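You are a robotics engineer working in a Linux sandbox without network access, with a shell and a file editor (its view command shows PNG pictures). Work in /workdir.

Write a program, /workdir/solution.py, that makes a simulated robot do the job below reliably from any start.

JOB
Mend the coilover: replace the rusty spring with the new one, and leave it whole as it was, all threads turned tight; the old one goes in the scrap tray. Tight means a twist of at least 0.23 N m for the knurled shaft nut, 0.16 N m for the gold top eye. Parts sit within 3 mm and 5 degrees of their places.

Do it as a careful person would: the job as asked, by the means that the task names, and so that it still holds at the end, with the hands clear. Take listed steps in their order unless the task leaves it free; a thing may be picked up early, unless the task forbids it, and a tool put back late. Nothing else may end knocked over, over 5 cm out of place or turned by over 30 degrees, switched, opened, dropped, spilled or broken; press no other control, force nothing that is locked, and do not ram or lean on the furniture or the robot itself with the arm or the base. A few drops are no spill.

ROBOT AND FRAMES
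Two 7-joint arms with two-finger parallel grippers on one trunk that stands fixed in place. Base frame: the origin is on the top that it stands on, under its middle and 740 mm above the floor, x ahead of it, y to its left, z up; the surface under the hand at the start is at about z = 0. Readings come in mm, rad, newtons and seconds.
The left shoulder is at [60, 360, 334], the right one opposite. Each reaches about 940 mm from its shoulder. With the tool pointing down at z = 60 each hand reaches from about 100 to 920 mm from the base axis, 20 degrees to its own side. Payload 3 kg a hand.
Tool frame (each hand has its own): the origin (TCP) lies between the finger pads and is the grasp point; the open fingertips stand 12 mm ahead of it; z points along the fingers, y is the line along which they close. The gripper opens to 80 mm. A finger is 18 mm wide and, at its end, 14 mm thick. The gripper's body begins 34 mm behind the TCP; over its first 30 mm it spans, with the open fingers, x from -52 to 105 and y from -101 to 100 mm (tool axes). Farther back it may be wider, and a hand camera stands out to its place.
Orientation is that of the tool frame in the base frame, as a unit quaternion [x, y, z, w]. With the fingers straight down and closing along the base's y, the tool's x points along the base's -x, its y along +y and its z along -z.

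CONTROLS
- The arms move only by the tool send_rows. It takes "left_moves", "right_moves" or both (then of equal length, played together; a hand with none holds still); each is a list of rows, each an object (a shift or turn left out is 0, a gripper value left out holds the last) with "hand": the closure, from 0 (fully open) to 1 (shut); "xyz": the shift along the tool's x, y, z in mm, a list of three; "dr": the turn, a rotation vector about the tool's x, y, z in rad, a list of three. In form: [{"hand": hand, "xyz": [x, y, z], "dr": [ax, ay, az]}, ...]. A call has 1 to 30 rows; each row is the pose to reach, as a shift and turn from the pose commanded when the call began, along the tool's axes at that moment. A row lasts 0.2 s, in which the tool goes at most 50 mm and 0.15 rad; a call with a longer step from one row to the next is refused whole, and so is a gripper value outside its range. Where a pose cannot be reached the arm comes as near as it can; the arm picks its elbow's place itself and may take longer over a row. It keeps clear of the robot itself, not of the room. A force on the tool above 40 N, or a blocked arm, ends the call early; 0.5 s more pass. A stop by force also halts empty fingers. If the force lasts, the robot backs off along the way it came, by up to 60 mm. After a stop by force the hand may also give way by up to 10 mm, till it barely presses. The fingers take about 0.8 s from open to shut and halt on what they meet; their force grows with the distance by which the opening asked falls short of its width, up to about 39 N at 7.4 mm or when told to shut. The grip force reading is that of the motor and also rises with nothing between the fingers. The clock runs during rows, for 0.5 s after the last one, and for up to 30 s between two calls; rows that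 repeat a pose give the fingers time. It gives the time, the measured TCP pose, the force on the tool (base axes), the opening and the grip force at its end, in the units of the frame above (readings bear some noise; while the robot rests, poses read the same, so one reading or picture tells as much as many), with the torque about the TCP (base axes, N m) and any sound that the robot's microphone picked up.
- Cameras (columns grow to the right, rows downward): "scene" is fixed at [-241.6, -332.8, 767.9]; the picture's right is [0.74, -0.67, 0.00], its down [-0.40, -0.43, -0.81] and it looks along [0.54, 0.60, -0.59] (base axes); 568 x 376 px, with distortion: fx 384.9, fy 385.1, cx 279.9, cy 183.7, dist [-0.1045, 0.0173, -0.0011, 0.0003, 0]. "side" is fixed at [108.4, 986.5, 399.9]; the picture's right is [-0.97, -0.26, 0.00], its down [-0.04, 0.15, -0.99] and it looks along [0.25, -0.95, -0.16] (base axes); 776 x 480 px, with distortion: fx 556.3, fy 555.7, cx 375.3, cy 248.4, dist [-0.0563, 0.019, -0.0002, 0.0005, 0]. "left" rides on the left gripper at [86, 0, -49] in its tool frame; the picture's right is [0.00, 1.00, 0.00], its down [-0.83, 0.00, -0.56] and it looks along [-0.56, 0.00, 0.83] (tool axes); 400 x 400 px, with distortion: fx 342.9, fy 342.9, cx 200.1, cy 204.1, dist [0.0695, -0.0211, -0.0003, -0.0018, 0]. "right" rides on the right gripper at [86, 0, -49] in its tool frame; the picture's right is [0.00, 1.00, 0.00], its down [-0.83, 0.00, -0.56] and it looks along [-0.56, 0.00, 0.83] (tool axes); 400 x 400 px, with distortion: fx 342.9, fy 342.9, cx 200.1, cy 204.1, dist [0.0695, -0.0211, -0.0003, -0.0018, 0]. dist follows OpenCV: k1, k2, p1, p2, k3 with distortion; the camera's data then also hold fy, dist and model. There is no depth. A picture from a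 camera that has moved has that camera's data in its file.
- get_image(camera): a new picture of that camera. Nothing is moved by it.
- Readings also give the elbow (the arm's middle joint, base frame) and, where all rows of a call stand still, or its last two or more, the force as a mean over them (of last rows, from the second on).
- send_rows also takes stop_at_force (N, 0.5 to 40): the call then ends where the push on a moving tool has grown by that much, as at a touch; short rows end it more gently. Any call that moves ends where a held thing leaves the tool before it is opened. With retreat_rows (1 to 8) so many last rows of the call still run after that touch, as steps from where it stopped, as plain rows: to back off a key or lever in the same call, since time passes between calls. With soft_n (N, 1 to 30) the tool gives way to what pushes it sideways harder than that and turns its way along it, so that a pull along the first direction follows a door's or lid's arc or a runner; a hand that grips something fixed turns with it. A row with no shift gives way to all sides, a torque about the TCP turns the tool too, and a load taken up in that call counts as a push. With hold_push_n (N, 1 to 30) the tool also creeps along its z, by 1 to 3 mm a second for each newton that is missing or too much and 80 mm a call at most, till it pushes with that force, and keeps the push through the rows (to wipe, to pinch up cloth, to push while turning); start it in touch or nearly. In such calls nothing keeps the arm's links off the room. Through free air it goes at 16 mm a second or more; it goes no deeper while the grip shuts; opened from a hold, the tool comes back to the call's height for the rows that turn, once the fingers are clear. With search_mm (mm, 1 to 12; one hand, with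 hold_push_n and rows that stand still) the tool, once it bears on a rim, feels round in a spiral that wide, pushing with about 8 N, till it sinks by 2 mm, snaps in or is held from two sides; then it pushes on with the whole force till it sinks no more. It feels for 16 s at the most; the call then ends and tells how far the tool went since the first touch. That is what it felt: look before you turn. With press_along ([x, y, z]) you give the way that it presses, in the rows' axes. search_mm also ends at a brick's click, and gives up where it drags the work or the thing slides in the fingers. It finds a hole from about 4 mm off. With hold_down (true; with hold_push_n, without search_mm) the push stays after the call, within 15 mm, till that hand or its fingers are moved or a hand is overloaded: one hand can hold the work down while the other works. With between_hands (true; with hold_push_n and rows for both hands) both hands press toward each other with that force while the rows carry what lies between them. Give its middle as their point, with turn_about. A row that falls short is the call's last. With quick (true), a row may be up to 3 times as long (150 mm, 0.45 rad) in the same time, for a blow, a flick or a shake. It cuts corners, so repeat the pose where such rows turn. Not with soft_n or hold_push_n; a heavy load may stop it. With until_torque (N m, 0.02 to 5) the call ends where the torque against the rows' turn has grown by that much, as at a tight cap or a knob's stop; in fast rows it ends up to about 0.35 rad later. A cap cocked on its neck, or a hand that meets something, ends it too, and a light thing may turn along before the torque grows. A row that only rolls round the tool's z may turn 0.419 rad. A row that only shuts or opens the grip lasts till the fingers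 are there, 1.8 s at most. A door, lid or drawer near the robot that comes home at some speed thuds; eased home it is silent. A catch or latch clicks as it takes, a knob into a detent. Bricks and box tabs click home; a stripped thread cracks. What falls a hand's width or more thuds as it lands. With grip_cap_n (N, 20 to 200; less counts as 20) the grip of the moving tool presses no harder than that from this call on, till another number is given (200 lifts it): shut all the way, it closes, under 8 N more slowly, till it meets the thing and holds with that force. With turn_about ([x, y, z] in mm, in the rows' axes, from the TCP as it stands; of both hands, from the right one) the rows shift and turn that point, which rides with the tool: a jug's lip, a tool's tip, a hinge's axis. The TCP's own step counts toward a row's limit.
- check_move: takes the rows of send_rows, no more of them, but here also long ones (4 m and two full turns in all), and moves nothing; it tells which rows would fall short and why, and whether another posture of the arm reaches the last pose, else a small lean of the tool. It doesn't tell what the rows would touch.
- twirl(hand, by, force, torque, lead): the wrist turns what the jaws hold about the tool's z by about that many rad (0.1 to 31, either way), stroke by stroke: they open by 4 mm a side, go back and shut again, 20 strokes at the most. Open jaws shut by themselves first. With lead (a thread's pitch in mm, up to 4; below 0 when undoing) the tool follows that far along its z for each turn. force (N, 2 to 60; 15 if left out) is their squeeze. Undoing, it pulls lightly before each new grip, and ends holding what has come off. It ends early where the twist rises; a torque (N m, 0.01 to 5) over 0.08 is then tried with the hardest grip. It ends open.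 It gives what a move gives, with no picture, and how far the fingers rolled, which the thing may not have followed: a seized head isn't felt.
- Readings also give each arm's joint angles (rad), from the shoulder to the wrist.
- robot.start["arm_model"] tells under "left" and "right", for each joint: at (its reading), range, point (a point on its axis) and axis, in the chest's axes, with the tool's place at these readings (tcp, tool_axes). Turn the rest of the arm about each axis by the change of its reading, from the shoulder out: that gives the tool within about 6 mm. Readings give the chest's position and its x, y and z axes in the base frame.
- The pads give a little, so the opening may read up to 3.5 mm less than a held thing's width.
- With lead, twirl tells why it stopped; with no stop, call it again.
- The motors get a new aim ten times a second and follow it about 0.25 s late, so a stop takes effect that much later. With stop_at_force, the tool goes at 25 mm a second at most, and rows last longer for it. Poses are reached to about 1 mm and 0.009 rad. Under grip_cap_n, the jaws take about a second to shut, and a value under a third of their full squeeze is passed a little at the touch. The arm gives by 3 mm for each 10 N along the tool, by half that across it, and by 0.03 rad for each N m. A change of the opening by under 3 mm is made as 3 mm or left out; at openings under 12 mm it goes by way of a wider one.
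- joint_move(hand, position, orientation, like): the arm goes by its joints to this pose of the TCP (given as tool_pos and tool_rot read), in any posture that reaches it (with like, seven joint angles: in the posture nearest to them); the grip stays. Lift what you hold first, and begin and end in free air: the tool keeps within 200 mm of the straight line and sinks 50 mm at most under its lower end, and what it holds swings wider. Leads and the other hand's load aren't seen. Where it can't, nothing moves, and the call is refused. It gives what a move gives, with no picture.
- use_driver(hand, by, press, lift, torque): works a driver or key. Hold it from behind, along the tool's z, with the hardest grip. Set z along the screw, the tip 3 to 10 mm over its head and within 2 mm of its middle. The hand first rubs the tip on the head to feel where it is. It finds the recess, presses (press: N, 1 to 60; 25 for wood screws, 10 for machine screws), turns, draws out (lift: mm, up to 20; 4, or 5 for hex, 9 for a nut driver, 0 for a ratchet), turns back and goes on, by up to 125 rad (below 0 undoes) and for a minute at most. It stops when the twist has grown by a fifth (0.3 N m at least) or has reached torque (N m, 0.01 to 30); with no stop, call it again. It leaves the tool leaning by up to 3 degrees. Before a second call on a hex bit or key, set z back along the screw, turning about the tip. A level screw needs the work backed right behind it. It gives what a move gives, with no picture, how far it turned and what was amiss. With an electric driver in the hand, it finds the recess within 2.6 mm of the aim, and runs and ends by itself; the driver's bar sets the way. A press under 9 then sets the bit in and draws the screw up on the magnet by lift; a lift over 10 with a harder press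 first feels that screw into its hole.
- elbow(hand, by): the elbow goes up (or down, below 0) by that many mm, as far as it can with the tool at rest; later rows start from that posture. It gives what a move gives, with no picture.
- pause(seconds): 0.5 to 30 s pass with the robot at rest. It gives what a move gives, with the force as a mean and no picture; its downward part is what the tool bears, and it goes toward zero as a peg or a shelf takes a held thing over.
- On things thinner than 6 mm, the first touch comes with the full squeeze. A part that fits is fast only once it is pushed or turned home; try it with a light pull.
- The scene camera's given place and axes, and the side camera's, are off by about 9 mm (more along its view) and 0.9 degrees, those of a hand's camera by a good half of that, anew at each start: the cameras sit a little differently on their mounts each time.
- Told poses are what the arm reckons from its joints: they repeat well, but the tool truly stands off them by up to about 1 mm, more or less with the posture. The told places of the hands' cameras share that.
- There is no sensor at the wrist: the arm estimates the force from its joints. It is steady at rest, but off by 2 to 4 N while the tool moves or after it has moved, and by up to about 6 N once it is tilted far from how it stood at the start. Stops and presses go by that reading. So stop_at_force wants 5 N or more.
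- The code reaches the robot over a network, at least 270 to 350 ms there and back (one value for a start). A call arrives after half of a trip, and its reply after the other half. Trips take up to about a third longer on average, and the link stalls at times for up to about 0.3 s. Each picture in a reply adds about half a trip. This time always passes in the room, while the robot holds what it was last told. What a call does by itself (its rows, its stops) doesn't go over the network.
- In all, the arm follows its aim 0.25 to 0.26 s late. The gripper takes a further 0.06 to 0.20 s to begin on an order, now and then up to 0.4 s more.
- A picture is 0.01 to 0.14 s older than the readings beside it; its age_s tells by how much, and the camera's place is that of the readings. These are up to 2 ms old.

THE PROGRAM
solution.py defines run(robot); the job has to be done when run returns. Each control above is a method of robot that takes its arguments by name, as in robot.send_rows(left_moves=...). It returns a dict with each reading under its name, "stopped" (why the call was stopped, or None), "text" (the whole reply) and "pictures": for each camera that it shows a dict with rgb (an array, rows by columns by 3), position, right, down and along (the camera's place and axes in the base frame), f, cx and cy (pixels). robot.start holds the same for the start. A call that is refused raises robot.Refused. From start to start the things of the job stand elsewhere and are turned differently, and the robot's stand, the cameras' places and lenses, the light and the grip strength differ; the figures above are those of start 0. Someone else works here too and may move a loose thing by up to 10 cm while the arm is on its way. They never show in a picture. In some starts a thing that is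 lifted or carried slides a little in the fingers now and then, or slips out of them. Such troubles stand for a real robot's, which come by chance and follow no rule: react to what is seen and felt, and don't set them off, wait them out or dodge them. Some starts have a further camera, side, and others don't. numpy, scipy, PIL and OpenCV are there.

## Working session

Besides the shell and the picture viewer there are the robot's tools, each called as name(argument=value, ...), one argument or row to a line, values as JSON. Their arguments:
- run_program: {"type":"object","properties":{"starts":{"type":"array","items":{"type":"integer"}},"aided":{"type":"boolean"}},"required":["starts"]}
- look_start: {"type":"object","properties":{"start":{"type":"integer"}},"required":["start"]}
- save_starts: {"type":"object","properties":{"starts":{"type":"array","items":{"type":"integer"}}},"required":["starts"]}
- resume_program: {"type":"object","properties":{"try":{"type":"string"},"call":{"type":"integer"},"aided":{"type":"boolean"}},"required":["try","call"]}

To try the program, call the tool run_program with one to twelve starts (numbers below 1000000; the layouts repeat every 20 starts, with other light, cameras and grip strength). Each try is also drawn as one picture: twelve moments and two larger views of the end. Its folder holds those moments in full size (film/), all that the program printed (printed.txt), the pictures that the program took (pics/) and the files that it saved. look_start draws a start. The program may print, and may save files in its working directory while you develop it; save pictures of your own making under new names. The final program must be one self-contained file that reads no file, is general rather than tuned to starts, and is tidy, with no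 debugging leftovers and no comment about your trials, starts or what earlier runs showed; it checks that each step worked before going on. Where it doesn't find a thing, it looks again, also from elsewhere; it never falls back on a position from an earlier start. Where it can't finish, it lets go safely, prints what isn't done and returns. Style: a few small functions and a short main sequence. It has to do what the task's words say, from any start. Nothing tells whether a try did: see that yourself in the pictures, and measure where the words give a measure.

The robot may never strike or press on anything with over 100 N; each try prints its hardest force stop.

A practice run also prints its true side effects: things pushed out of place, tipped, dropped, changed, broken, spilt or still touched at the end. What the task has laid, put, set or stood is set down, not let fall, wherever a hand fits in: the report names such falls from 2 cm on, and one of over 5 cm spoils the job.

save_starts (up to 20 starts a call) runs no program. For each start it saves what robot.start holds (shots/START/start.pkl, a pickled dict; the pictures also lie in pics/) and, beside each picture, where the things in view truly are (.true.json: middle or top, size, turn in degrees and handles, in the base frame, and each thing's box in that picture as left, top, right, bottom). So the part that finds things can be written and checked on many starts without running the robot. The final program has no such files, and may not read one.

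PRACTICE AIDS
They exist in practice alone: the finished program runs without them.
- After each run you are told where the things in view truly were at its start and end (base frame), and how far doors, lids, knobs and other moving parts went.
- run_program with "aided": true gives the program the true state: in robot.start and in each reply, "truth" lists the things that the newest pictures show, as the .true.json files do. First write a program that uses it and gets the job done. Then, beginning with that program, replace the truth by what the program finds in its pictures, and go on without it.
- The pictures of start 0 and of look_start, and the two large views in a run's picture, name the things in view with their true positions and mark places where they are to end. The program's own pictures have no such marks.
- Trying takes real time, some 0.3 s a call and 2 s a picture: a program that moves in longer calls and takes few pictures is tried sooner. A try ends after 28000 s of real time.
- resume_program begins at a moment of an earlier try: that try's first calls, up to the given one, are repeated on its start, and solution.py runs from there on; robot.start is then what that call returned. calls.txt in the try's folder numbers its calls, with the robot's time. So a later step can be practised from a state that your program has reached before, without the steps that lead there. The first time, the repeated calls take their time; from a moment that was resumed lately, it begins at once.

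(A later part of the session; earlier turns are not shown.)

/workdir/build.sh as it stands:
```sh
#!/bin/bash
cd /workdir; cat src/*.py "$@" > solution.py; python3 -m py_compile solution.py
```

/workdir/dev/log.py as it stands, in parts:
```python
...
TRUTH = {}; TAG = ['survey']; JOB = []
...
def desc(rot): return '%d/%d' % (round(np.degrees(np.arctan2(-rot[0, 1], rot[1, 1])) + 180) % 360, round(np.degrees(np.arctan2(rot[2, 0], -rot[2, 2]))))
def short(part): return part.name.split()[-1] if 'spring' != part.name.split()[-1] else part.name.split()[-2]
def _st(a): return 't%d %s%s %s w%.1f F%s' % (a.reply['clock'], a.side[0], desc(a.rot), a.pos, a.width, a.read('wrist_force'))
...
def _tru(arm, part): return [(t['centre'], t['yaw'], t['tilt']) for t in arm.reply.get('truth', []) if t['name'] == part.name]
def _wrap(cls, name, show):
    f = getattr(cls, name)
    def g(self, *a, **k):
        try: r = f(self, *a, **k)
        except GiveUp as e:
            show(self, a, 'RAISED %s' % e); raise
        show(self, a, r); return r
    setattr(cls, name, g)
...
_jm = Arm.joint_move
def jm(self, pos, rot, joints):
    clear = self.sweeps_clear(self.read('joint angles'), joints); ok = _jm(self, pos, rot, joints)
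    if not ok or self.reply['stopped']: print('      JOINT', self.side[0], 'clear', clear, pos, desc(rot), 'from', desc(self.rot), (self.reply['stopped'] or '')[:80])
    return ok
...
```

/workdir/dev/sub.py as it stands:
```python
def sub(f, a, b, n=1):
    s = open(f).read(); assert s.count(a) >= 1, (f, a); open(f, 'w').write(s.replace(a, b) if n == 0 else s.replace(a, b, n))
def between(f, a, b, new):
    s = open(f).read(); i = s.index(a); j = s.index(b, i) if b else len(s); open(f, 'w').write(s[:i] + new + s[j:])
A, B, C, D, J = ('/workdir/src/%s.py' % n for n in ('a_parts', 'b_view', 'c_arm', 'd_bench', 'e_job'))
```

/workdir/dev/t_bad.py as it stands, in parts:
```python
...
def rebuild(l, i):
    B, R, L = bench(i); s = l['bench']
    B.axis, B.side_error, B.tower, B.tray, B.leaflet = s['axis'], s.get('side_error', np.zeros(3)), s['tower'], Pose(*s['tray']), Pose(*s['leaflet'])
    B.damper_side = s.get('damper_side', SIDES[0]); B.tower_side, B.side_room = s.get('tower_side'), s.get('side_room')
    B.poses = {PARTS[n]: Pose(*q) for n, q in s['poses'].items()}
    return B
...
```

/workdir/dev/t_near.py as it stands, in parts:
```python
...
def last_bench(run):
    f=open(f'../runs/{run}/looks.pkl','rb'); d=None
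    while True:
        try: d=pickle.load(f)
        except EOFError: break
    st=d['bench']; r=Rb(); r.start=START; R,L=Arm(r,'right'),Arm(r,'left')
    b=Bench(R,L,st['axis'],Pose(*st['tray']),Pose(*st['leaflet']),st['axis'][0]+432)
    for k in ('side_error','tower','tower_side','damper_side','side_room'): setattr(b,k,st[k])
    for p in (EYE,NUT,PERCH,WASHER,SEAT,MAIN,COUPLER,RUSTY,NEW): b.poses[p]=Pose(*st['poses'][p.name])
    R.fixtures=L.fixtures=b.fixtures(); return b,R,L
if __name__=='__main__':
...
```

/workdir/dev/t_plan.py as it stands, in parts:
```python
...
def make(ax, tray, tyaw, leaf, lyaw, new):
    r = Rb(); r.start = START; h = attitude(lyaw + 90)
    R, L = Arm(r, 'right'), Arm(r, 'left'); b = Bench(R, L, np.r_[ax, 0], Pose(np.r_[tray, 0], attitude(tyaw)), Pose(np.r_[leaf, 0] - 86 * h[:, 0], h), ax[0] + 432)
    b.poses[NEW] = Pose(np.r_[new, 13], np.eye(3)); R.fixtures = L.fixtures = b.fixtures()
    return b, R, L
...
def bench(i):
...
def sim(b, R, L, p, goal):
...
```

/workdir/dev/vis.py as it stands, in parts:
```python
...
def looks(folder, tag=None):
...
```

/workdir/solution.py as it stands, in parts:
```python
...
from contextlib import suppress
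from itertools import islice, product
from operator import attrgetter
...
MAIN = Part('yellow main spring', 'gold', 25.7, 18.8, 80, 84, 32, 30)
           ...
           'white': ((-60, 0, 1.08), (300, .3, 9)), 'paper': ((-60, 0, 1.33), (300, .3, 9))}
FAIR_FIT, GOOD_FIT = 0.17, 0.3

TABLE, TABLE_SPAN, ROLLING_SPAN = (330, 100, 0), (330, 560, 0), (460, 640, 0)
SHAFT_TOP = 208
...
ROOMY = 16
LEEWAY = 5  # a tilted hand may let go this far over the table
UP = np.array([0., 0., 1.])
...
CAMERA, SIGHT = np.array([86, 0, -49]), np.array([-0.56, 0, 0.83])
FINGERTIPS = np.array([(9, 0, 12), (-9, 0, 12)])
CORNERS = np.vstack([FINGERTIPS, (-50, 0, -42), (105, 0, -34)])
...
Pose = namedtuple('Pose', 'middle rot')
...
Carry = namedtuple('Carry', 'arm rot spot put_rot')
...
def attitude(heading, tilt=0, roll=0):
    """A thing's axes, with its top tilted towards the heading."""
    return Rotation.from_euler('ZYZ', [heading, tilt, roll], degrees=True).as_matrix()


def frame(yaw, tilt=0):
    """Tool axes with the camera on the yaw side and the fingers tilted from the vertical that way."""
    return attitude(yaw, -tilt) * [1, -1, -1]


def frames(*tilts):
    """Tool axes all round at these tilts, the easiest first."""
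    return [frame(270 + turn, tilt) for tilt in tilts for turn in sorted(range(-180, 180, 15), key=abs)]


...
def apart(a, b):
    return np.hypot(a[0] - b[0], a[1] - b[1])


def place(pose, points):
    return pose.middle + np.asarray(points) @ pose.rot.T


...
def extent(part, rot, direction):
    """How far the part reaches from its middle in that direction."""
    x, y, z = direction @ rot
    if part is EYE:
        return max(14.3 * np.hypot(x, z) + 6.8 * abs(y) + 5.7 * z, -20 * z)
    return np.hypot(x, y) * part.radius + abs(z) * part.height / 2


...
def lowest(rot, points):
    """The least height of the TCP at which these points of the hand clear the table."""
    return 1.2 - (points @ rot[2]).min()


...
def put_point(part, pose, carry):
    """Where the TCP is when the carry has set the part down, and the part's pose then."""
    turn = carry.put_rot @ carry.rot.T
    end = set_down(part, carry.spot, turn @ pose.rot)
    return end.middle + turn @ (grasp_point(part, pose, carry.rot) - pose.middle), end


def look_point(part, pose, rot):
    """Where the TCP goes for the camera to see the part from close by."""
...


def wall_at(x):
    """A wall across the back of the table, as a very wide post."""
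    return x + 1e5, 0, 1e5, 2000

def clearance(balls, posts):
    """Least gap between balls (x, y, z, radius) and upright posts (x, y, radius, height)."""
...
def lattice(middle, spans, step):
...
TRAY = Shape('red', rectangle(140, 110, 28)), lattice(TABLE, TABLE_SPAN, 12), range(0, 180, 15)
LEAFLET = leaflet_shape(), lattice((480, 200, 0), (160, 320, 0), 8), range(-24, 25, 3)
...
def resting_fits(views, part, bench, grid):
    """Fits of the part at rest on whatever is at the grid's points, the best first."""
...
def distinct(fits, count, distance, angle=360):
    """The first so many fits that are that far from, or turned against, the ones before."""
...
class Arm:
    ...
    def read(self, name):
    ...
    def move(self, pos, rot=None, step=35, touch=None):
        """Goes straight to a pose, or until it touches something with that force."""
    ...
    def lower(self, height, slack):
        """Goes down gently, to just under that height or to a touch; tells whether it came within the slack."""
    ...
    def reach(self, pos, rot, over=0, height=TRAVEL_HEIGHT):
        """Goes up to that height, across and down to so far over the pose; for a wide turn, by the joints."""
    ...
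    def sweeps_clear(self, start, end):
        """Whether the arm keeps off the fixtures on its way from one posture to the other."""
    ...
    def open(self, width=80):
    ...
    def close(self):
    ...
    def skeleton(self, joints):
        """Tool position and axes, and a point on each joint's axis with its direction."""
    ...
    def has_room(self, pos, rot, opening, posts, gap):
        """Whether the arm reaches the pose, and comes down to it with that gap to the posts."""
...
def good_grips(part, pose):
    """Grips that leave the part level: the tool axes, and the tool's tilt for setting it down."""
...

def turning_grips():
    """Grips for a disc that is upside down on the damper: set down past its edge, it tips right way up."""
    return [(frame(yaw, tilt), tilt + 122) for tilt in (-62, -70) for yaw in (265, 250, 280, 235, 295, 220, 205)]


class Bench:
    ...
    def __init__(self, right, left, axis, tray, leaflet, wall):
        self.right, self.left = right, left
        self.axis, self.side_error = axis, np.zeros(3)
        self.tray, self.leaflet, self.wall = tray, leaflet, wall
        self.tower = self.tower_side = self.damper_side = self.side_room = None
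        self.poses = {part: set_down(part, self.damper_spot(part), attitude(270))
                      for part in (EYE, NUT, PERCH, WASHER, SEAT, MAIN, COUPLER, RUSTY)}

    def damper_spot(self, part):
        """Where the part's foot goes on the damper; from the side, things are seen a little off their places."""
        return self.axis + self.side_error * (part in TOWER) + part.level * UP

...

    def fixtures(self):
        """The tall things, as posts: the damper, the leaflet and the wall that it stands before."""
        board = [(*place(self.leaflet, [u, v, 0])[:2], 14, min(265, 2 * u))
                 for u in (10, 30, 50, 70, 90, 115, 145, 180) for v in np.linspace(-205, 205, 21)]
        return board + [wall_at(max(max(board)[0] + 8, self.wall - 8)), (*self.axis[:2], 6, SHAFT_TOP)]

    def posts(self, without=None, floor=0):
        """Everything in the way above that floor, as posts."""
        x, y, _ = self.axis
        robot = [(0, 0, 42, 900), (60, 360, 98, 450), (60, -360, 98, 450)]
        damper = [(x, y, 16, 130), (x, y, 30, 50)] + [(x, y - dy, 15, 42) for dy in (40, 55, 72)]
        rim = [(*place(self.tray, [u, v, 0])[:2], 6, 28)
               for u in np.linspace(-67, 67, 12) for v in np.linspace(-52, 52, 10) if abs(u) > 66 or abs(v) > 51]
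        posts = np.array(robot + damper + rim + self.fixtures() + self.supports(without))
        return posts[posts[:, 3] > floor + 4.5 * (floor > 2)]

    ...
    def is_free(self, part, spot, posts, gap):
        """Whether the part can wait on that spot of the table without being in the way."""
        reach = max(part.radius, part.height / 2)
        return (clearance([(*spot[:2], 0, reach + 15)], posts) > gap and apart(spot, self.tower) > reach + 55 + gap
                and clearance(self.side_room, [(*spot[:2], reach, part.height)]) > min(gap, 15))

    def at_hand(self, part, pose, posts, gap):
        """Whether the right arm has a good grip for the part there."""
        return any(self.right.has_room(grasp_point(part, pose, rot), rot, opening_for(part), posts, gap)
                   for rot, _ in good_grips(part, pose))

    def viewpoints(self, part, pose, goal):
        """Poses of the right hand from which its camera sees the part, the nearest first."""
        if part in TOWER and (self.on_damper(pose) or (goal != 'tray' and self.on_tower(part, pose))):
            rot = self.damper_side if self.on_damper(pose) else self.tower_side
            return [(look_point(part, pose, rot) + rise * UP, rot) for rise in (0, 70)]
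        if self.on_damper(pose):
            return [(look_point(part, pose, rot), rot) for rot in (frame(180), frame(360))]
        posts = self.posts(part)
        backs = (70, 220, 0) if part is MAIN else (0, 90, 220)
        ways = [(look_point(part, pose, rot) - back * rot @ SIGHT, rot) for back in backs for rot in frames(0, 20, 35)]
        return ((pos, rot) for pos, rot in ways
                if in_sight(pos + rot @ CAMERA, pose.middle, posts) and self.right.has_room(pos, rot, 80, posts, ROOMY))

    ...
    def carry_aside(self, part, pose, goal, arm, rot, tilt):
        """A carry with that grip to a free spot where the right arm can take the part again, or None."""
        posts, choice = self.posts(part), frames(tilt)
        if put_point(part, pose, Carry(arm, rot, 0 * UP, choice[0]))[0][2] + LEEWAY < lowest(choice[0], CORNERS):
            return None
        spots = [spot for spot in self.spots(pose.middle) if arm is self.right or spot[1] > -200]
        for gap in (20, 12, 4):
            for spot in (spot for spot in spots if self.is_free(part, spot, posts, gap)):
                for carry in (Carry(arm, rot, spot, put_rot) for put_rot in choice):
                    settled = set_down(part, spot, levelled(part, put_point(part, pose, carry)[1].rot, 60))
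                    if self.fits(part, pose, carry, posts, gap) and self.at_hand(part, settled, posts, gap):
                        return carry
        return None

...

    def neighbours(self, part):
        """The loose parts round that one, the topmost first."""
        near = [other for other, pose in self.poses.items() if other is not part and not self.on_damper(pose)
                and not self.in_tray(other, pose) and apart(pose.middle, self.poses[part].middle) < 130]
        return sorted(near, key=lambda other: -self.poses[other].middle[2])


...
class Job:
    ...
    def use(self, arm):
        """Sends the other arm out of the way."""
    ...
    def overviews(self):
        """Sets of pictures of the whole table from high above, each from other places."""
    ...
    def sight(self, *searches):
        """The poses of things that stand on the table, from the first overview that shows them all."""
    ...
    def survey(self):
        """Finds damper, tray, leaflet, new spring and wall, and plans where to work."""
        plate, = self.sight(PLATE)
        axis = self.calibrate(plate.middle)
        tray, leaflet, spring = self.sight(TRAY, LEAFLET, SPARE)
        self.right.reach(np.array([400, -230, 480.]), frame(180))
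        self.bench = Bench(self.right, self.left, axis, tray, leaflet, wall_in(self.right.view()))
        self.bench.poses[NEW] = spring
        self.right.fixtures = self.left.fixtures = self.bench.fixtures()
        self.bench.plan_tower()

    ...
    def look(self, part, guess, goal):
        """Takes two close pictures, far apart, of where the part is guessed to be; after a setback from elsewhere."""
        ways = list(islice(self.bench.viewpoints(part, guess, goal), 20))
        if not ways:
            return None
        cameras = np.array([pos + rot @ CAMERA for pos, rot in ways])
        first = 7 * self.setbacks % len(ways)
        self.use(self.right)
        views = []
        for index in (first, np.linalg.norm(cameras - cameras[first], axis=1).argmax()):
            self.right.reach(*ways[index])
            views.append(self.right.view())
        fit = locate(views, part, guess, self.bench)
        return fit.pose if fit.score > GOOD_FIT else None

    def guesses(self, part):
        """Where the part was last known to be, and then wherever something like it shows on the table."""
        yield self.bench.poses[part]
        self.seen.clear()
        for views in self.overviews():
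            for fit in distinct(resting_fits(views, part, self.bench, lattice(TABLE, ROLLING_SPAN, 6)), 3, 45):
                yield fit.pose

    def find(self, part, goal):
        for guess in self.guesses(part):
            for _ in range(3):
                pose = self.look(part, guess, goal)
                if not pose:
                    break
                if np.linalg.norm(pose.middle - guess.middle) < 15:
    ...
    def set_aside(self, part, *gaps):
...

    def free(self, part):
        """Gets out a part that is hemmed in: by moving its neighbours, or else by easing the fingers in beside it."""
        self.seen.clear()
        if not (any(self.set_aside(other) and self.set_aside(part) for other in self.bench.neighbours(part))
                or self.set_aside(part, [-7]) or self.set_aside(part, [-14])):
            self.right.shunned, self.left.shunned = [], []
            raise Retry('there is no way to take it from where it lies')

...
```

```bash
cd /workdir && python3 - <<'E'
exec(open('dev/sub.py').read())
sub(A, "FAIR_FIT, GOOD_FIT = 0.17, 0.3", "FAIR_FIT, GOOD_FIT, SURE_FIT = 0.17, 0.3, 0.4")
sub(J, "        return fit.pose if fit.score > GOOD_FIT else None", "        least = SURE_FIT if part is MAIN else GOOD_FIT  # the damper has parts of the main spring's colour\n        return fit.pose if fit.score > least else None")
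# fixtures
sub(D, '''        self.axis, self.side_error = axis, np.zeros(3)
        self.tray, self.leaflet, self.wall = tray, leaflet, wall
''', '''        self.axis, self.wall, self.side_error = axis, wall, np.zeros(3)
        self.furnish(tray, leaflet)
''')
sub(D, '''    def damper_spot(self, part):''', '''    def furnish(self, tray, leaflet):
        """Notes where the tray and the leaflet stand, and with that the tall things, as posts."""
        board = [(*place(leaflet, [u, v, 0])[:2], 14, min(265, 2 * u))
                 for u in (10, 30, 50, 70, 90, 115, 145, 180) for v in np.linspace(-205, 205, 21)]
        wall = wall_at(self.wall - 8 if self.wall else max(board)[0] + 8)
        self.tray, self.leaflet = tray, leaflet
        self.right.fixtures = self.left.fixtures = board + [wall, (*self.axis[:2], 6, SHAFT_TOP)]

    def damper_spot(self, part):''')
between(D, "    def fixtures(self):", "    def posts(self", "")
sub(D, "self.fixtures() + self.supports", "self.right.fixtures + self.supports")
sub(J, "        self.right.fixtures = self.left.fixtures = self.bench.fixtures()\n", "")
sub(J, '''        self.seen.clear()
        for views in self.overviews():
            for fit in distinct(resting_fits(views, part, self.bench, lattice(TABLE, ROLLING_SPAN, 6)), 3, 45):
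                yield fit.pose
''', '''        self.seen.clear()
        with suppress(GiveUp):
            self.bench.furnish(*self.sight(TRAY, LEAFLET))  # the falling part may have knocked them
        tried = []
        for views in self.overviews():
            fits = resting_fits(views, part, self.bench, lattice(TABLE, ROLLING_SPAN, 6))
            fresh = [fit for fit in fits if all(apart(fit.pose.middle, spot) > 15 for spot in tried)]
            for fit in distinct(fresh, 3, 45):
                tried.append(fit.pose.middle)
                yield fit.pose
''')
# far views
sub(D, '''        ways = [(look_point(part, pose, rot) - back * rot @ SIGHT, rot) for back in backs for rot in frames(0, 20, 35)]
''', '''        ways = [(look_point(part, pose, rot) - back * rot @ SIGHT, rot)
                for back, rot in chain(product(backs, frames(0, 20, 35)), product((220, 400), frames(-20)))]
''')
sub(A, "import islice, product", "import chain, islice, product")
# loops
sub(D, '''def turning_grips():''', '''def can_set_down(part, pose, rot, tilt):
    """Whether the hand, with that grip and at that tilt, stays off the table until the part is on it."""
    put_rot = frame(0, tilt)
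    return put_point(part, pose, Carry(None, rot, 0 * UP, put_rot))[0][2] + LEEWAY >= lowest(put_rot, CORNERS)


def turning_grips():''')
sub(D, '''        posts, choice = self.posts(part), frames(tilt)
        if put_point(part, pose, Carry(arm, rot, 0 * UP, choice[0]))[0][2] + LEEWAY < lowest(choice[0], CORNERS):
            return None
        spots = [spot for spot in self.spots(pose.middle) if arm is self.right or spot[1] > -200]
''', '''        if not can_set_down(part, pose, rot, tilt):
            return None
        posts, choice = self.posts(part), frames(tilt)
        spots = [self.tower] * (part is MAIN) + self.spots(pose.middle)
        spots = [spot for spot in spots if arm is self.right or spot[1] > -200]
''')
sub(D, '''                   for rot, _ in good_grips(part, pose))
''', '''                   for rot, tilt in good_grips(part, pose) if can_set_down(part, pose, rot, tilt))
''')
sub(D, "self.at_hand(part, settled, posts, gap):", "self.at_hand(part, settled, posts, max(gap, 10)):")
sub(D, '''        return (clearance([(*spot[:2], 0, reach + 15)], posts) > gap and apart(spot, self.tower) > reach + 55 + gap
                and clearance(self.side_room, [(*spot[:2], reach, part.height)]) > min(gap, 15))
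''', '''        if clearance([(*spot[:2], 0, reach + 15)], posts) <= gap:
            return False
        return part is MAIN or (apart(spot, self.tower) > reach + 55 + gap
                                and clearance(self.side_room, [(*spot[:2], reach, part.height)]) > min(gap, 15))
''')
# drag
sub(D, '''    def neighbours(self, part):''', '''    def drag(self, part, pose):
        """Arm, pose and shift for a fingertip on the part's top to draw it to where there is more room; or None."""
        posts, top = self.posts(part), pose.middle + extent(part, pose.rot, UP) * UP
        shift = max((50 * attitude(heading)[:, 0] for heading in range(0, 360, 15)),
                    key=lambda shift: sum(clearance([(*(top + k * shift)[:2], 0, 0)], posts) for k in (0.3, 0.6, 1)))
        for gap, arm, rot in product((ROOMY, 3), (self.right, self.left), frames(0, 20, 35, 50, -35, 60)):
            pos = top - rot @ FINGERTIPS[np.argmin(FINGERTIPS @ rot[2])]
            if all(arm.has_room(at, rot, 0, posts, gap) for at in (pos, pos + shift)):
                return arm, pos, rot, shift
        return None

    def neighbours(self, part):''')
sub(J, '''    def free(self, part):
        """Gets out a part that is hemmed in: by moving its neighbours, or else by easing the fingers in beside it."""
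''', '''    def draw_out(self, part):
        """Rolls or drags the part a little way with the shut fingers; tells whether they could get to it."""
        drag = self.bench.drag(part, self.bench.poses[part])
        if drag:
            arm, pos, rot, shift = drag
            self.use(arm)
            arm.close()
            arm.reach(pos, rot, 70)
            arm.lower(pos[2] - 6, 15)
            arm.move(arm.pos + shift, step=20)
            arm.move(arm.pos + 70 * UP)
            arm.open()
        return bool(drag)

    def free(self, part):
        """Gets out a part that is hemmed in: moves its neighbours, eases the fingers in beside it or draws it out."""
''')
sub(J, "or self.set_aside(part, [-7]) or self.set_aside(part, [-14])):", "or self.set_aside(part, [-7]) or self.draw_out(part) or self.set_aside(part, [-14])):")
for f in ('t_plan','t_near'):
    s=open(f'dev/{f}.py').read().replace("; R.fixtures = L.fixtures = b.fixtures()","").replace("R.fixtures=L.fixtures=b.fixtures(); ",""); open(f'dev/{f}.py','w').write(s)
sub('/workdir/dev/t_bad.py', "    B.damper_side =", "    B.furnish(B.tray, B.leaflet); B.damper_side =")
sub('/workdir/dev/log.py', '''    clear = self.sweeps_clear(self.read('joint angles'), joints); ok = _jm(self, pos, rot, joints)
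''', '''    q0, t0 = self.joints, self.reply['clock']; way = np.array([self.skeleton(q)[0] for q in np.linspace(q0, joints, 15)]); u = way[-1] - way[0]; u = u / (np.linalg.norm(u) + 1e-6)
    clear = self.sweeps_clear(q0, joints); ok = _jm(self, pos, rot, joints)
    if clear: open('joint.txt', 'a').write('%s t%d ok%d sink %d dev %d span %.2f miss %.2f dt %.1f hold %d\\n' % (self.side[0], t0, ok, min(way[0, 2], way[-1, 2]) - way[:, 2].min(), np.linalg.norm(np.cross(way - way[0], u), axis=1).max(), abs(q0 - joints).max(), abs(self.joints - joints).max(), self.reply['clock'] - t0, self.holding))
''')
open('dev/log.py','a').write('''_wrap(Bench, 'drag', lambda b, a, r: print('  drag', short(a[0]), r and (r[0].side[0] + desc(r[2]), r[1], r[3])))
_wrap(Job, 'draw_out', lambda j, a, r: print('   drawn', r, _st(j.arm), _tru(j.arm, a[0])))
_wrap(Bench, 'furnish', lambda b, a, r: print('  furnish', [(p - TRUTH[n]['centre'][:2]) for p, n in ((b.tray.middle[:2], 'scrap tray'), (place(b.leaflet, [96, 0, 0])[:2], 'leaflet')) if n in TRUTH]))
''')
E
./build.sh; awk 'length>120 {print length": "$0}' solution.py; cd dev; cat > t_f.py <<'E'
from t_bad import *
C=[('046_start329',9,1480,None),('046_start334',14,1020,None),('046_start325',5,1500,None),('046_start323',3,700,([230,488,25.7],112)),('046_start327',7,700,([243,563,25.7],146))]
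for run,i,t,true in C:
    l=[l for l in looks('../runs/'+run) if l['clock']>t][0]; B=rebuild(l,i)
    if true: B.poses[MAIN]=Pose(np.array(true[0]),attitude(true[1]+90,90))
    pose=B.poses[MAIN]; t0=time.time()
    print(run,pose.middle,'views',[desc(r)+str(p.astype(int)) for p,r in islice(B.viewpoints(MAIN,pose,'tower'),20)][:5])
    try: print('   ',sim(B,B.right,B.left,MAIN,'tower'),'%.0fs'%(time.time()-t0))
    except GiveUp as e: d=B.drag(MAIN,pose); print('   ',e,d and (d[0].side,d[1],desc(d[2]),d[3]))
E
OMP_NUM_THREADS=1 python3 t_f.py
```

```text
046_start329 [360.  280.   25.7] views ['270/0[360 240 184]', '255/0[349 242 184]', '285/0[370 242 184]', '240/0[340 246 184]', '300/0[379 246 184]']
     r285/0>240/0 r60/-15>165/75 1s
046_start334 [ 200.  -220.    25.7] views ['45/0[ 287 -132  308]', '270/35[ 200 -181  335]', '255/35[ 209 -183  335]', '285/35[ 190 -183  335]', '240/35[ 219 -186  335]']
     r300/50>270/-40 1s
046_start325 [762.  -68.   30.9] views ['180/0[722 -68 191]', '225/0[ 674 -155  315]', '210/0[ 655 -129  315]', '195/0[642 -99 315]', '180/0[638 -68 315]']
    none for yellow main spring tower ('right', array([756.3, -66.5,  71.7]), '345/60', array([-50.,   0.,   0.]))
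046_start323 [230.  488.   25.7] views ['285/-20[281 296 252]', '300/-20[329 315 252]', '315/-20[370 347 252]', '270/-20[229 143 358]', '285/-20[319 155 358]']
     l202/50>345/50 r345/-15>135/75 r270/0>270/0 13s
046_start327 [243.  563.   25.7] views ['285/-20[294 371 252]', '300/-20[342 390 252]', '270/-20[242 218 358]', '285/-20[332 230 358]', '300/-20[415 264 358]']
     l236/35>60/35 r60/-15>90/75 3s
```

```bash
cd /workdir && ./build.sh dev/log.py dev/fling.py
```

```text
(no output)
```

run_program(
  starts=[340,341,343,344,345,347,348,349,350,353,354,356],
  aided=true,
)

```text
start 340: the program ran to its end; ended at 2371 s after 1157 calls; force stops 5, the hardest at 94 N; side effects: co spring was dropped, not set down; picture: runs/048_start340/film.png
truly, at the start (base frame, mm): new spring middle [198.0, 177.0, 13.0], turned 117.0 degrees; red spring coupler middle [318.0, 170.0, 80.0], turned -90.0 degrees; yellow main spring middle [318.0, 170.0, 124.0], turned -90.0 degrees; white spring seat middle [318.0, 170.0, 166.0], turned -90.0 degrees; bronze thrust washer middle [318.0, 170.0, 176.0], turned -90.0 degrees; black top perch middle [318.0, 170.0, 186.0], turned -90.0 degrees; knurled shaft nut middle [318.0, 170.0, 197.0], turned -90.0 degrees; gold top eye middle [318.0, 170.0, 223.0], turned -90.0 degrees; rusty spring middle [318.0, 170.0, 63.0], turned -90.0 degrees; scrap top [322.0, -40.0, 4.0], turned -92.0 degrees
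truly, at the end (base frame, mm): new spring middle [198.0, 177.0, 13.0], turned 117.0 degrees; red spring coupler middle [318.0, 170.0, 80.0], turned -94.0 degrees; yellow main spring middle [298.0, 790.0, 40.0], turned 45.0 degrees; white spring seat middle [561.0, -180.0, 6.0], turned -75.0 degrees; bronze thrust washer middle [481.0, -139.0, 4.0], turned -90.0 degrees; black top perch middle [560.0, -78.0, 6.0], turned -90.0 degrees; knurled shaft nut middle [199.0, -40.0, 5.0], turned -135.0 degrees; gold top eye middle [419.0, -219.0, 20.0], turned -90.0 degrees; rusty spring middle [318.0, 170.0, 63.0], turned -91.0 degrees; scrap top [322.0, -40.0, 4.0], turned -92.0 degrees; scrap tray middle [322.0, -40.0, 14.0], turned -92.0 degrees; leaflet middle [599.0, 228.0, 133.0], turned -93.0 degrees
cpu 255 slips 0 BAD 52 FAIL 7 recovered 4 then the yellow main spring cannot be found

start 341: the program ran to its end; ended at 3196 s after 1537 calls; force stops 0; side effects: co spring was dropped, not set down; picture: runs/048_start341/film.png
truly, at the start (base frame, mm): new spring middle [133.0, 41.0, 13.0], turned -10.0 degrees; red spring coupler middle [268.0, 70.0, 80.0], turned -90.0 degrees; yellow main spring middle [268.0, 70.0, 124.0], turned -90.0 degrees; white spring seat middle [268.0, 70.0, 166.0], turned -90.0 degrees; black top perch middle [268.0, 70.0, 186.0], turned -90.0 degrees; knurled shaft nut middle [268.0, 70.0, 197.0], turned -90.0 degrees; gold top eye middle [268.0, 70.0, 223.0], turned -90.0 degrees; rusty spring middle [268.0, 70.0, 63.0], turned -90.0 degrees; scrap top [289.0, -202.0, 4.0], turned -112.0 degrees; leaflet middle [510.0, 125.0, 133.0], turned -80.0 degrees
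truly, at the end (base frame, mm): new spring middle [133.0, 41.0, 13.0], turned -10.0 degrees; red spring coupler middle [268.0, 70.0, 80.0], turned -84.0 degrees; yellow main spring middle [641.0, -116.0, 26.0], turned 126.0 degrees; white spring seat middle [480.0, -260.0, 6.0], turned -60.0 degrees; bronze thrust washer middle [558.0, -220.0, 4.0], turned -165.0 degrees; black top perch middle [201.0, 241.0, 6.0], turned -60.0 degrees; knurled shaft nut middle [400.0, -259.0, 5.0], turned -60.0 degrees; gold top eye middle [379.0, -79.0, 20.0], turned -165.0 degrees; rusty spring middle [268.0, 70.0, 63.0], turned -92.0 degrees; scrap top [289.0, -202.0, 4.0], turned -112.0 degrees
cpu 310 slips 0 BAD 64 FAIL 0 recovered 5 then the yellow main spring did not get to the damper

start 343: the program ran to its end; ended at 951 s after 471 calls; force stops 0; side effects: none; picture: runs/048_start343/film.png
truly, at the start (base frame, mm): new spring middle [220.0, 307.0, 13.0], turned 61.0 degrees; red spring coupler middle [268.0, 170.0, 80.0], turned -90.0 degrees; yellow main spring middle [268.0, 170.0, 124.0], turned -90.0 degrees; white spring seat middle [268.0, 170.0, 166.0], turned -90.0 degrees; bronze thrust washer middle [268.0, 170.0, 176.0], turned -90.0 degrees; black top perch middle [268.0, 170.0, 186.0], turned -90.0 degrees; knurled shaft nut middle [268.0, 170.0, 197.0], turned -90.0 degrees; gold top eye middle [268.0, 170.0, 223.0], turned -90.0 degrees; rusty spring middle [268.0, 170.0, 63.0], turned -90.0 degrees; scrap top [457.0, -21.0, 4.0], turned -118.0 degrees; scrap tray middle [457.0, -21.0, 14.0], turned -118.0 degrees
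truly, at the end (base frame, mm): new spring middle [219.0, 308.0, 13.0], turned 61.0 degrees; red spring coupler middle [268.0, 170.0, 80.0], turned -90.0 degrees; yellow main spring middle [104.0, 641.0, 26.0], turned -117.0 degrees; white spring seat middle [559.0, -101.0, 6.0], turned -59.0 degrees; bronze thrust washer middle [561.0, 79.0, 4.0], turned -90.0 degrees; black top perch middle [300.0, -60.0, 6.0], turned -60.0 degrees; knurled shaft nut middle [360.0, 59.0, 5.0], turned -15.0 degrees; gold top eye middle [261.0, 21.0, 20.0], turned -120.0 degrees; rusty spring middle [268.0, 170.0, 63.0], turned -90.0 degrees; scrap top [457.0, -21.0, 4.0], turned -118.0 degrees; scrap tray middle [457.0, -21.0, 14.0], turned -118.0 degrees; leaflet middle [546.0, 388.0, 133.0], turned -95.0 degrees
cpu 70 slips 0 BAD 12 FAIL 0 recovered 0 then the yellow main spring cannot be found

start 344: the program ran to its end; ended at 1371 s after 653 calls; force stops 0; side effects: co spring on the floor; picture: runs/048_start344/film.png
truly, at the start (base frame, mm): new spring middle [360.0, 290.0, 13.0], turned -143.0 degrees; red spring coupler middle [368.0, 70.0, 80.0], turned -90.0 degrees; yellow main spring middle [368.0, 70.0, 124.0], turned -90.0 degrees; white spring seat middle [368.0, 70.0, 166.0], turned -90.0 degrees; bronze thrust washer middle [368.0, 70.0, 176.0], turned -90.0 degrees; black top perch middle [368.0, 70.0, 186.0], turned -90.0 degrees; knurled shaft nut middle [368.0, 70.0, 197.0], turned -90.0 degrees; gold top eye middle [368.0, 70.0, 223.0], turned -90.0 degrees; rusty spring middle [368.0, 70.0, 63.0], turned -90.0 degrees; scrap top [469.0, -258.0, 4.0], turned -65.0 degrees; leaflet middle [575.0, 350.0, 133.0], turned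 -103.0 degrees
truly, at the end (base frame, mm): new spring middle [360.0, 290.0, 13.0], turned -143.0 degrees; red spring coupler middle [368.0, 70.0, 80.0], turned -90.0 degrees; yellow main spring middle [-925.0, -1400.0, -710.0], turned -124.0 degrees; white spring seat middle [559.0, -19.0, 6.0], turned -105.0 degrees; bronze thrust washer middle [361.0, -101.0, 4.0], turned -90.0 degrees; black top perch middle [462.0, -41.0, 6.0], turned -44.0 degrees; knurled shaft nut middle [279.0, -33.0, 5.0], turned -165.0 degrees; gold top eye middle [281.0, 182.0, 20.0], turned -90.0 degrees; rusty spring middle [368.0, 70.0, 63.0], turned -90.0 degrees; scrap top [469.0, -258.0, 4.0], turned -65.0 degrees; scrap tray middle [469.0, -258.0, 14.0], turned -65.0 degrees; leaflet middle [575.0, 350.0, 133.0], turned -103.0 degrees
cpu 98 slips 0 BAD 18 FAIL 0 recovered 2 then the yellow main spring cannot be found

start 345: the program ran to its end; ended at 3430 s after 1484 calls; force stops 1, the hardest at 40 N; side effects: co spring was dropped, not set down; picture: runs/048_start345/film.png
truly, at the start (base frame, mm): new spring middle [329.0, 255.0, 13.0], turned -34.0 degrees; red spring coupler middle [368.0, 120.0, 80.0], turned -90.0 degrees; yellow main spring middle [368.0, 120.0, 124.0], turned -90.0 degrees; white spring seat middle [368.0, 120.0, 166.0], turned -90.0 degrees; bronze thrust washer middle [368.0, 120.0, 176.0], turned -90.0 degrees; black top perch middle [368.0, 120.0, 186.0], turned -90.0 degrees; knurled shaft nut middle [368.0, 120.0, 197.0], turned -90.0 degrees; gold top eye middle [368.0, 120.0, 223.0], turned -90.0 degrees; rusty spring middle [368.0, 120.0, 63.0], turned -90.0 degrees; leaflet middle [546.0, 400.0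, 133.0], turned -90.0 degrees
truly, at the end (base frame, mm): new spring middle [319.0, 301.0, 13.0], turned -41.0 degrees; red spring coupler middle [368.0, 119.0, 80.0], turned -99.0 degrees; yellow main spring middle [301.0, 124.0, 26.0], turned 178.0 degrees; white spring seat middle [519.0, 0.0, 6.0], turned -105.0 degrees; bronze thrust washer middle [220.0, 1.0, 4.0], turned -150.0 degrees; black top perch middle [300.0, -39.0, 6.0], turned -90.0 degrees; knurled shaft nut middle [322.0, -139.0, 5.0], turned 122.0 degrees; gold top eye middle [220.0, 261.0, 20.0], turned -15.0 degrees; rusty spring middle [368.0, 120.0, 63.0], turned -90.0 degrees; scrap top [438.0, -118.0, 4.0], turned -54.0 degrees; scrap tray middle [438.0, -118.0, 14.0], turned -54.0 degrees; leaflet middle [546.0, 400.0, 133.0], turned -90.0 degrees
cpu 264 slips 0 BAD 9 FAIL 1 recovered 3 then the yellow main spring did not get to the damper

start 347: the program ran to its end; ended at 1353 s after 644 calls; force stops 0; side effects: co spring was dropped, not set down; picture: runs/048_start347/film.png
truly, at the start (base frame, mm): new spring middle [320.0, 423.0, 13.0], turned 24.0 degrees; red spring coupler middle [368.0, 220.0, 80.0], turned -90.0 degrees; yellow main spring middle [368.0, 220.0, 124.0], turned -90.0 degrees; white spring seat middle [368.0, 220.0, 166.0], turned -90.0 degrees; bronze thrust washer middle [368.0, 220.0, 176.0], turned -90.0 degrees; black top perch middle [368.0, 220.0, 186.0], turned -90.0 degrees; knurled shaft nut middle [368.0, 220.0, 197.0], turned -90.0 degrees; gold top eye middle [368.0, 220.0, 223.0], turned -90.0 degrees; rusty spring middle [368.0, 220.0, 63.0], turned -90.0 degrees; scrap top [429.0, -76.0, 4.0], turned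 -118.0 degrees
truly, at the end (base frame, mm): new spring middle [320.0, 423.0, 13.0], turned 24.0 degrees; red spring coupler middle [368.0, 220.0, 80.0], turned -95.0 degrees; yellow main spring middle [-34.0, 112.0, 26.0], turned 82.0 degrees; white spring seat middle [221.0, -39.0, 6.0], turned -150.0 degrees; bronze thrust washer middle [301.0, -60.0, 4.0], turned -165.0 degrees; black top perch middle [261.0, 40.0, 6.0], turned 45.0 degrees; knurled shaft nut middle [260.0, 119.0, 5.0], turned -179.0 degrees; gold top eye middle [361.0, 59.0, 20.0], turned -89.0 degrees; rusty spring middle [368.0, 220.0, 63.0], turned -94.0 degrees; scrap top [429.0, -76.0, 4.0], turned -118.0 degrees; leaflet middle [654.0, 300.0, 133.0], turned -76.0 degrees; scrap tray middle [429.0, -76.0, 14.0], turned -118.0 degrees
cpu 94 slips 0 BAD 18 FAIL 1 recovered 3 then the yellow main spring cannot be found

start 348: the program ran to its end; ended at 1818 s after 824 calls; force stops 0; side effects: none; picture: runs/048_start348/film.png
truly, at the start (base frame, mm): new spring middle [284.0, 224.0, 13.0], turned 17.0 degrees; red spring coupler middle [318.0, 120.0, 80.0], turned -90.0 degrees; yellow main spring middle [318.0, 120.0, 124.0], turned -90.0 degrees; white spring seat middle [318.0, 120.0, 166.0], turned -90.0 degrees; bronze thrust washer middle [318.0, 120.0, 176.0], turned -90.0 degrees; black top perch middle [318.0, 120.0, 186.0], turned -90.0 degrees; knurled shaft nut middle [318.0, 120.0, 197.0], turned -90.0 degrees; gold top eye middle [318.0, 120.0, 223.0], turned -90.0 degrees; rusty spring middle [318.0, 120.0, 63.0], turned -90.0 degrees; scrap top [514.0, -128.0, 4.0], turned -92.0 degrees; leaflet middle [507.0, 319.0, 133.0], turned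 -98.0 degrees; scrap tray middle [514.0, -128.0, 14.0], turned -92.0 degrees
truly, at the end (base frame, mm): new spring middle [278.0, 227.0, 13.0], turned 16.0 degrees; red spring coupler middle [318.0, 119.0, 80.0], turned -92.0 degrees; yellow main spring middle [310.0, 187.0, 33.0], turned -89.0 degrees; white spring seat middle [459.0, 21.0, 6.0], turned -105.0 degrees; bronze thrust washer middle [179.0, 201.0, 4.0], turned -60.0 degrees; black top perch middle [382.0, -20.0, 6.0], turned -60.0 degrees; knurled shaft nut middle [240.0, 3.0, 5.0], turned -135.0 degrees; gold top eye middle [128.0, 158.0, 20.0], turned -164.0 degrees; rusty spring middle [318.0, 120.0, 63.0], turned -92.0 degrees; scrap top [514.0, -128.0, 4.0], turned -92.0 degrees; leaflet middle [507.0, 319.0, 133.0], turned -98.0 degrees
cpu 146 slips 0 BAD 30 FAIL 1 recovered 0 then the yellow main spring cannot be found

start 349: the program ran to its end; ended at 1877 s after 980 calls; force stops 0; side effects: none; picture: runs/048_start349/film.png
truly, at the start (base frame, mm): new spring middle [228.0, 49.0, 13.0], turned -161.0 degrees; red spring coupler middle [318.0, 70.0, 80.0], turned -90.0 degrees; yellow main spring middle [318.0, 70.0, 124.0], turned -90.0 degrees; white spring seat middle [318.0, 70.0, 166.0], turned -90.0 degrees; bronze thrust washer middle [318.0, 70.0, 176.0], turned -90.0 degrees; black top perch middle [318.0, 70.0, 186.0], turned -90.0 degrees; knurled shaft nut middle [318.0, 70.0, 197.0], turned -90.0 degrees; gold top eye middle [318.0, 70.0, 223.0], turned -90.0 degrees; rusty spring middle [318.0, 70.0, 63.0], turned -90.0 degrees; scrap top [349.0, -222.0, 4.0], turned -51.0 degrees
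truly, at the end (base frame, mm): new spring middle [228.0, 49.0, 13.0], turned -161.0 degrees; red spring coupler middle [318.0, 70.0, 80.0], turned -90.0 degrees; yellow main spring middle [707.0, 186.0, 26.0], turned -9.0 degrees; white spring seat middle [560.0, 61.0, 6.0], turned -90.0 degrees; bronze thrust washer middle [401.0, -81.0, 4.0], turned -74.0 degrees; black top perch middle [261.0, 240.0, 6.0], turned 60.0 degrees; knurled shaft nut middle [220.0, -40.0, 5.0], turned -135.0 degrees; gold top eye middle [220.0, 161.0, 20.0], turned -90.0 degrees; rusty spring middle [318.0, 70.0, 63.0], turned -90.0 degrees; scrap top [349.0, -222.0, 4.0], turned -51.0 degrees
cpu 226 slips 0 BAD 92 FAIL 1 recovered 0 then the yellow main spring did not get to the tower

start 350: the program ran to its end; ended at 2887 s after 1337 calls; force stops 0; side effects: co spring was dropped, not set down; picture: runs/048_start350/film.png
truly, at the start (base frame, mm): new spring middle [161.0, 217.0, 13.0], turned -167.0 degrees; red spring coupler middle [268.0, 120.0, 80.0], turned -90.0 degrees; yellow main spring middle [268.0, 120.0, 124.0], turned -90.0 degrees; white spring seat middle [268.0, 120.0, 166.0], turned -90.0 degrees; bronze thrust washer middle [268.0, 120.0, 176.0], turned -90.0 degrees; black top perch middle [268.0, 120.0, 186.0], turned -90.0 degrees; knurled shaft nut middle [268.0, 120.0, 197.0], turned -90.0 degrees; gold top eye middle [268.0, 120.0, 223.0], turned -90.0 degrees; rusty spring middle [268.0, 120.0, 63.0], turned -90.0 degrees; scrap top [251.0, -237.0, 4.0], turned -104.0 degrees; leaflet middle [537.0, 322.0, 133.0], turned -86.0 degrees
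truly, at the end (base frame, mm): new spring middle [161.0, 217.0, 13.0], turned -167.0 degrees; red spring coupler middle [269.0, 120.0, 80.0], turned 140.0 degrees; yellow main spring middle [420.0, 41.0, 40.0], turned 150.0 degrees; white spring seat middle [520.0, 0.0, 6.0], turned -90.0 degrees; bronze thrust washer middle [340.0, -120.0, 4.0], turned -75.0 degrees; black top perch middle [440.0, -60.0, 6.0], turned -79.0 degrees; knurled shaft nut middle [360.0, -39.0, 5.0], turned -15.0 degrees; gold top eye middle [187.0, -29.0, 9.0], turned -8.0 degrees; rusty spring middle [268.0, 120.0, 63.0], turned -94.0 degrees; scrap top [251.0, -241.0, 4.0], turned -102.0 degrees; scrap tray middle [251.0, -241.0, 14.0], turned -102.0 degrees; leaflet middle [537.0, 322.0, 133.0], turned -86.0 degrees
cpu 216 slips 6 BAD 13 FAIL 3 all 9 recovered

start 353: the program ran to its end; ended at 3295 s after 1355 calls; force stops 2, the hardest at 56 N; side effects: co spring was dropped, not set down; picture: runs/048_start353/film.png
truly, at the start (base frame, mm): new spring middle [343.0, 136.0, 13.0], turned -154.0 degrees; red spring coupler middle [368.0, 20.0, 80.0], turned -90.0 degrees; yellow main spring middle [368.0, 20.0, 124.0], turned -90.0 degrees; white spring seat middle [368.0, 20.0, 166.0], turned -90.0 degrees; bronze thrust washer middle [368.0, 20.0, 176.0], turned -90.0 degrees; black top perch middle [368.0, 20.0, 186.0], turned -90.0 degrees; knurled shaft nut middle [368.0, 20.0, 197.0], turned -90.0 degrees; gold top eye middle [368.0, 20.0, 223.0], turned -90.0 degrees; rusty spring middle [368.0, 20.0, 63.0], turned -90.0 degrees; scrap top [393.0, -186.0, 4.0], turned -90.0 degrees; leaflet middle [581.0, 182.0, 133.0], turned -88.0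 degrees; scrap tray middle [393.0, -186.0, 14.0], turned -90.0 degrees
truly, at the end (base frame, mm): new spring middle [336.0, 173.0, 13.0], turned -158.0 degrees; red spring coupler middle [368.0, 19.0, 80.0], turned -92.0 degrees; yellow main spring middle [18.0, 232.0, 26.0], turned -86.0 degrees; white spring seat middle [287.0, 427.0, 6.0], turned 62.0 degrees; bronze thrust washer middle [382.0, 243.0, 4.0], turned -92.0 degrees; black top perch middle [520.0, -117.0, 6.0], turned -135.0 degrees; knurled shaft nut middle [301.0, 197.0, 5.0], turned -85.0 degrees; gold top eye middle [220.0, -19.0, 20.0], turned -75.0 degrees; rusty spring middle [368.0, 20.0, 63.0], turned -90.0 degrees; scrap top [393.0, -186.0, 4.0], turned -90.0 degrees
cpu 248 slips 0 BAD 74 FAIL 18 recovered 3 then the yellow main spring did not get to the damper

start 354: the program ran to its end; ended at 2501 s after 1139 calls; force stops 0; side effects: none; picture: runs/048_start354/film.png
truly, at the start (base frame, mm): new spring middle [195.0, 152.0, 13.0], turned 146.0 degrees; red spring coupler middle [268.0, 20.0, 80.0], turned -90.0 degrees; yellow main spring middle [268.0, 20.0, 124.0], turned -90.0 degrees; white spring seat middle [268.0, 20.0, 166.0], turned -90.0 degrees; bronze thrust washer middle [268.0, 20.0, 176.0], turned -90.0 degrees; black top perch middle [268.0, 20.0, 186.0], turned -90.0 degrees; knurled shaft nut middle [268.0, 20.0, 197.0], turned -90.0 degrees; gold top eye middle [268.0, 20.0, 223.0], turned -90.0 degrees; rusty spring middle [268.0, 20.0, 63.0], turned -90.0 degrees; scrap top [443.0, -282.0, 4.0], turned -106.0 degrees; leaflet middle [492.0, 84.0, 133.0], turned -78.0 degrees
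truly, at the end (base frame, mm): new spring middle [195.0, 152.0, 13.0], turned 146.0 degrees; red spring coupler middle [268.0, 20.0, 80.0], turned -78.0 degrees; yellow main spring middle [459.0, -63.0, 26.0], turned 23.0 degrees; white spring seat middle [341.0, -180.0, 6.0], turned -90.0 degrees; bronze thrust washer middle [160.0, -39.0, 4.0], turned -150.0 degrees; black top perch middle [300.0, 300.0, 6.0], turned -60.0 degrees; knurled shaft nut middle [218.0, 241.0, 5.0], turned -60.0 degrees; gold top eye middle [298.0, 201.0, 20.0], turned -116.0 degrees; rusty spring middle [268.0, 20.0, 63.0], turned -90.0 degrees; scrap top [443.0, -282.0, 4.0], turned -106.0 degrees; leaflet middle [529.0, 96.0, 133.0], turned -71.0 degrees; scrap tray middle [443.0, -282.0, 14.0], turned -106.0 degrees
cpu 197 slips 0 BAD 1 FAIL 0 recovered 0 then the yellow main spring did not get to the tower

start 356: the program ran to its end; ended at 1229 s after 617 calls; force stops 0; side effects: co spring on the floor; picture: runs/048_start356/film.png
truly, at the start (base frame, mm): new spring middle [69.0, 170.0, 13.0], turned 131.0 degrees; red spring coupler middle [218.0, 70.0, 80.0], turned -90.0 degrees; yellow main spring middle [218.0, 70.0, 124.0], turned -90.0 degrees; white spring seat middle [218.0, 70.0, 166.0], turned -90.0 degrees; bronze thrust washer middle [218.0, 70.0, 176.0], turned -90.0 degrees; black top perch middle [218.0, 70.0, 186.0], turned -90.0 degrees; knurled shaft nut middle [218.0, 70.0, 197.0], turned -90.0 degrees; gold top eye middle [218.0, 70.0, 223.0], turned -90.0 degrees; rusty spring middle [218.0, 70.0, 63.0], turned -90.0 degrees; scrap top [261.0, -142.0, 4.0], turned -67.0 degrees; leaflet middle [504.0, 257.0, 133.0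], turned -96.0 degrees
truly, at the end (base frame, mm): new spring middle [69.0, 170.0, 13.0], turned 131.0 degrees; red spring coupler middle [219.0, 70.0, 80.0], turned -90.0 degrees; yellow main spring middle [-910.0, 178.0, -700.0], turned -158.0 degrees; white spring seat middle [521.0, -200.0, 6.0], turned -105.0 degrees; bronze thrust washer middle [419.0, -199.0, 4.0], turned -75.0 degrees; black top perch middle [480.0, -119.0, 6.0], turned -151.0 degrees; knurled shaft nut middle [399.0, -120.0, 5.0], turned -104.0 degrees; gold top eye middle [360.0, 300.0, 20.0], turned 165.0 degrees; rusty spring middle [218.0, 70.0, 63.0], turned -89.0 degrees; scrap top [261.0, -142.0, 4.0], turned -67.0 degrees; scrap tray middle [261.0, -142.0, 14.0], turned -67.0 degrees; leaflet middle [504.0, 257.0, 133.0], turned -96.0 degrees
cpu 92 slips 2 BAD 16 FAIL 0 recovered 2 then the yellow main spring cannot be found
```

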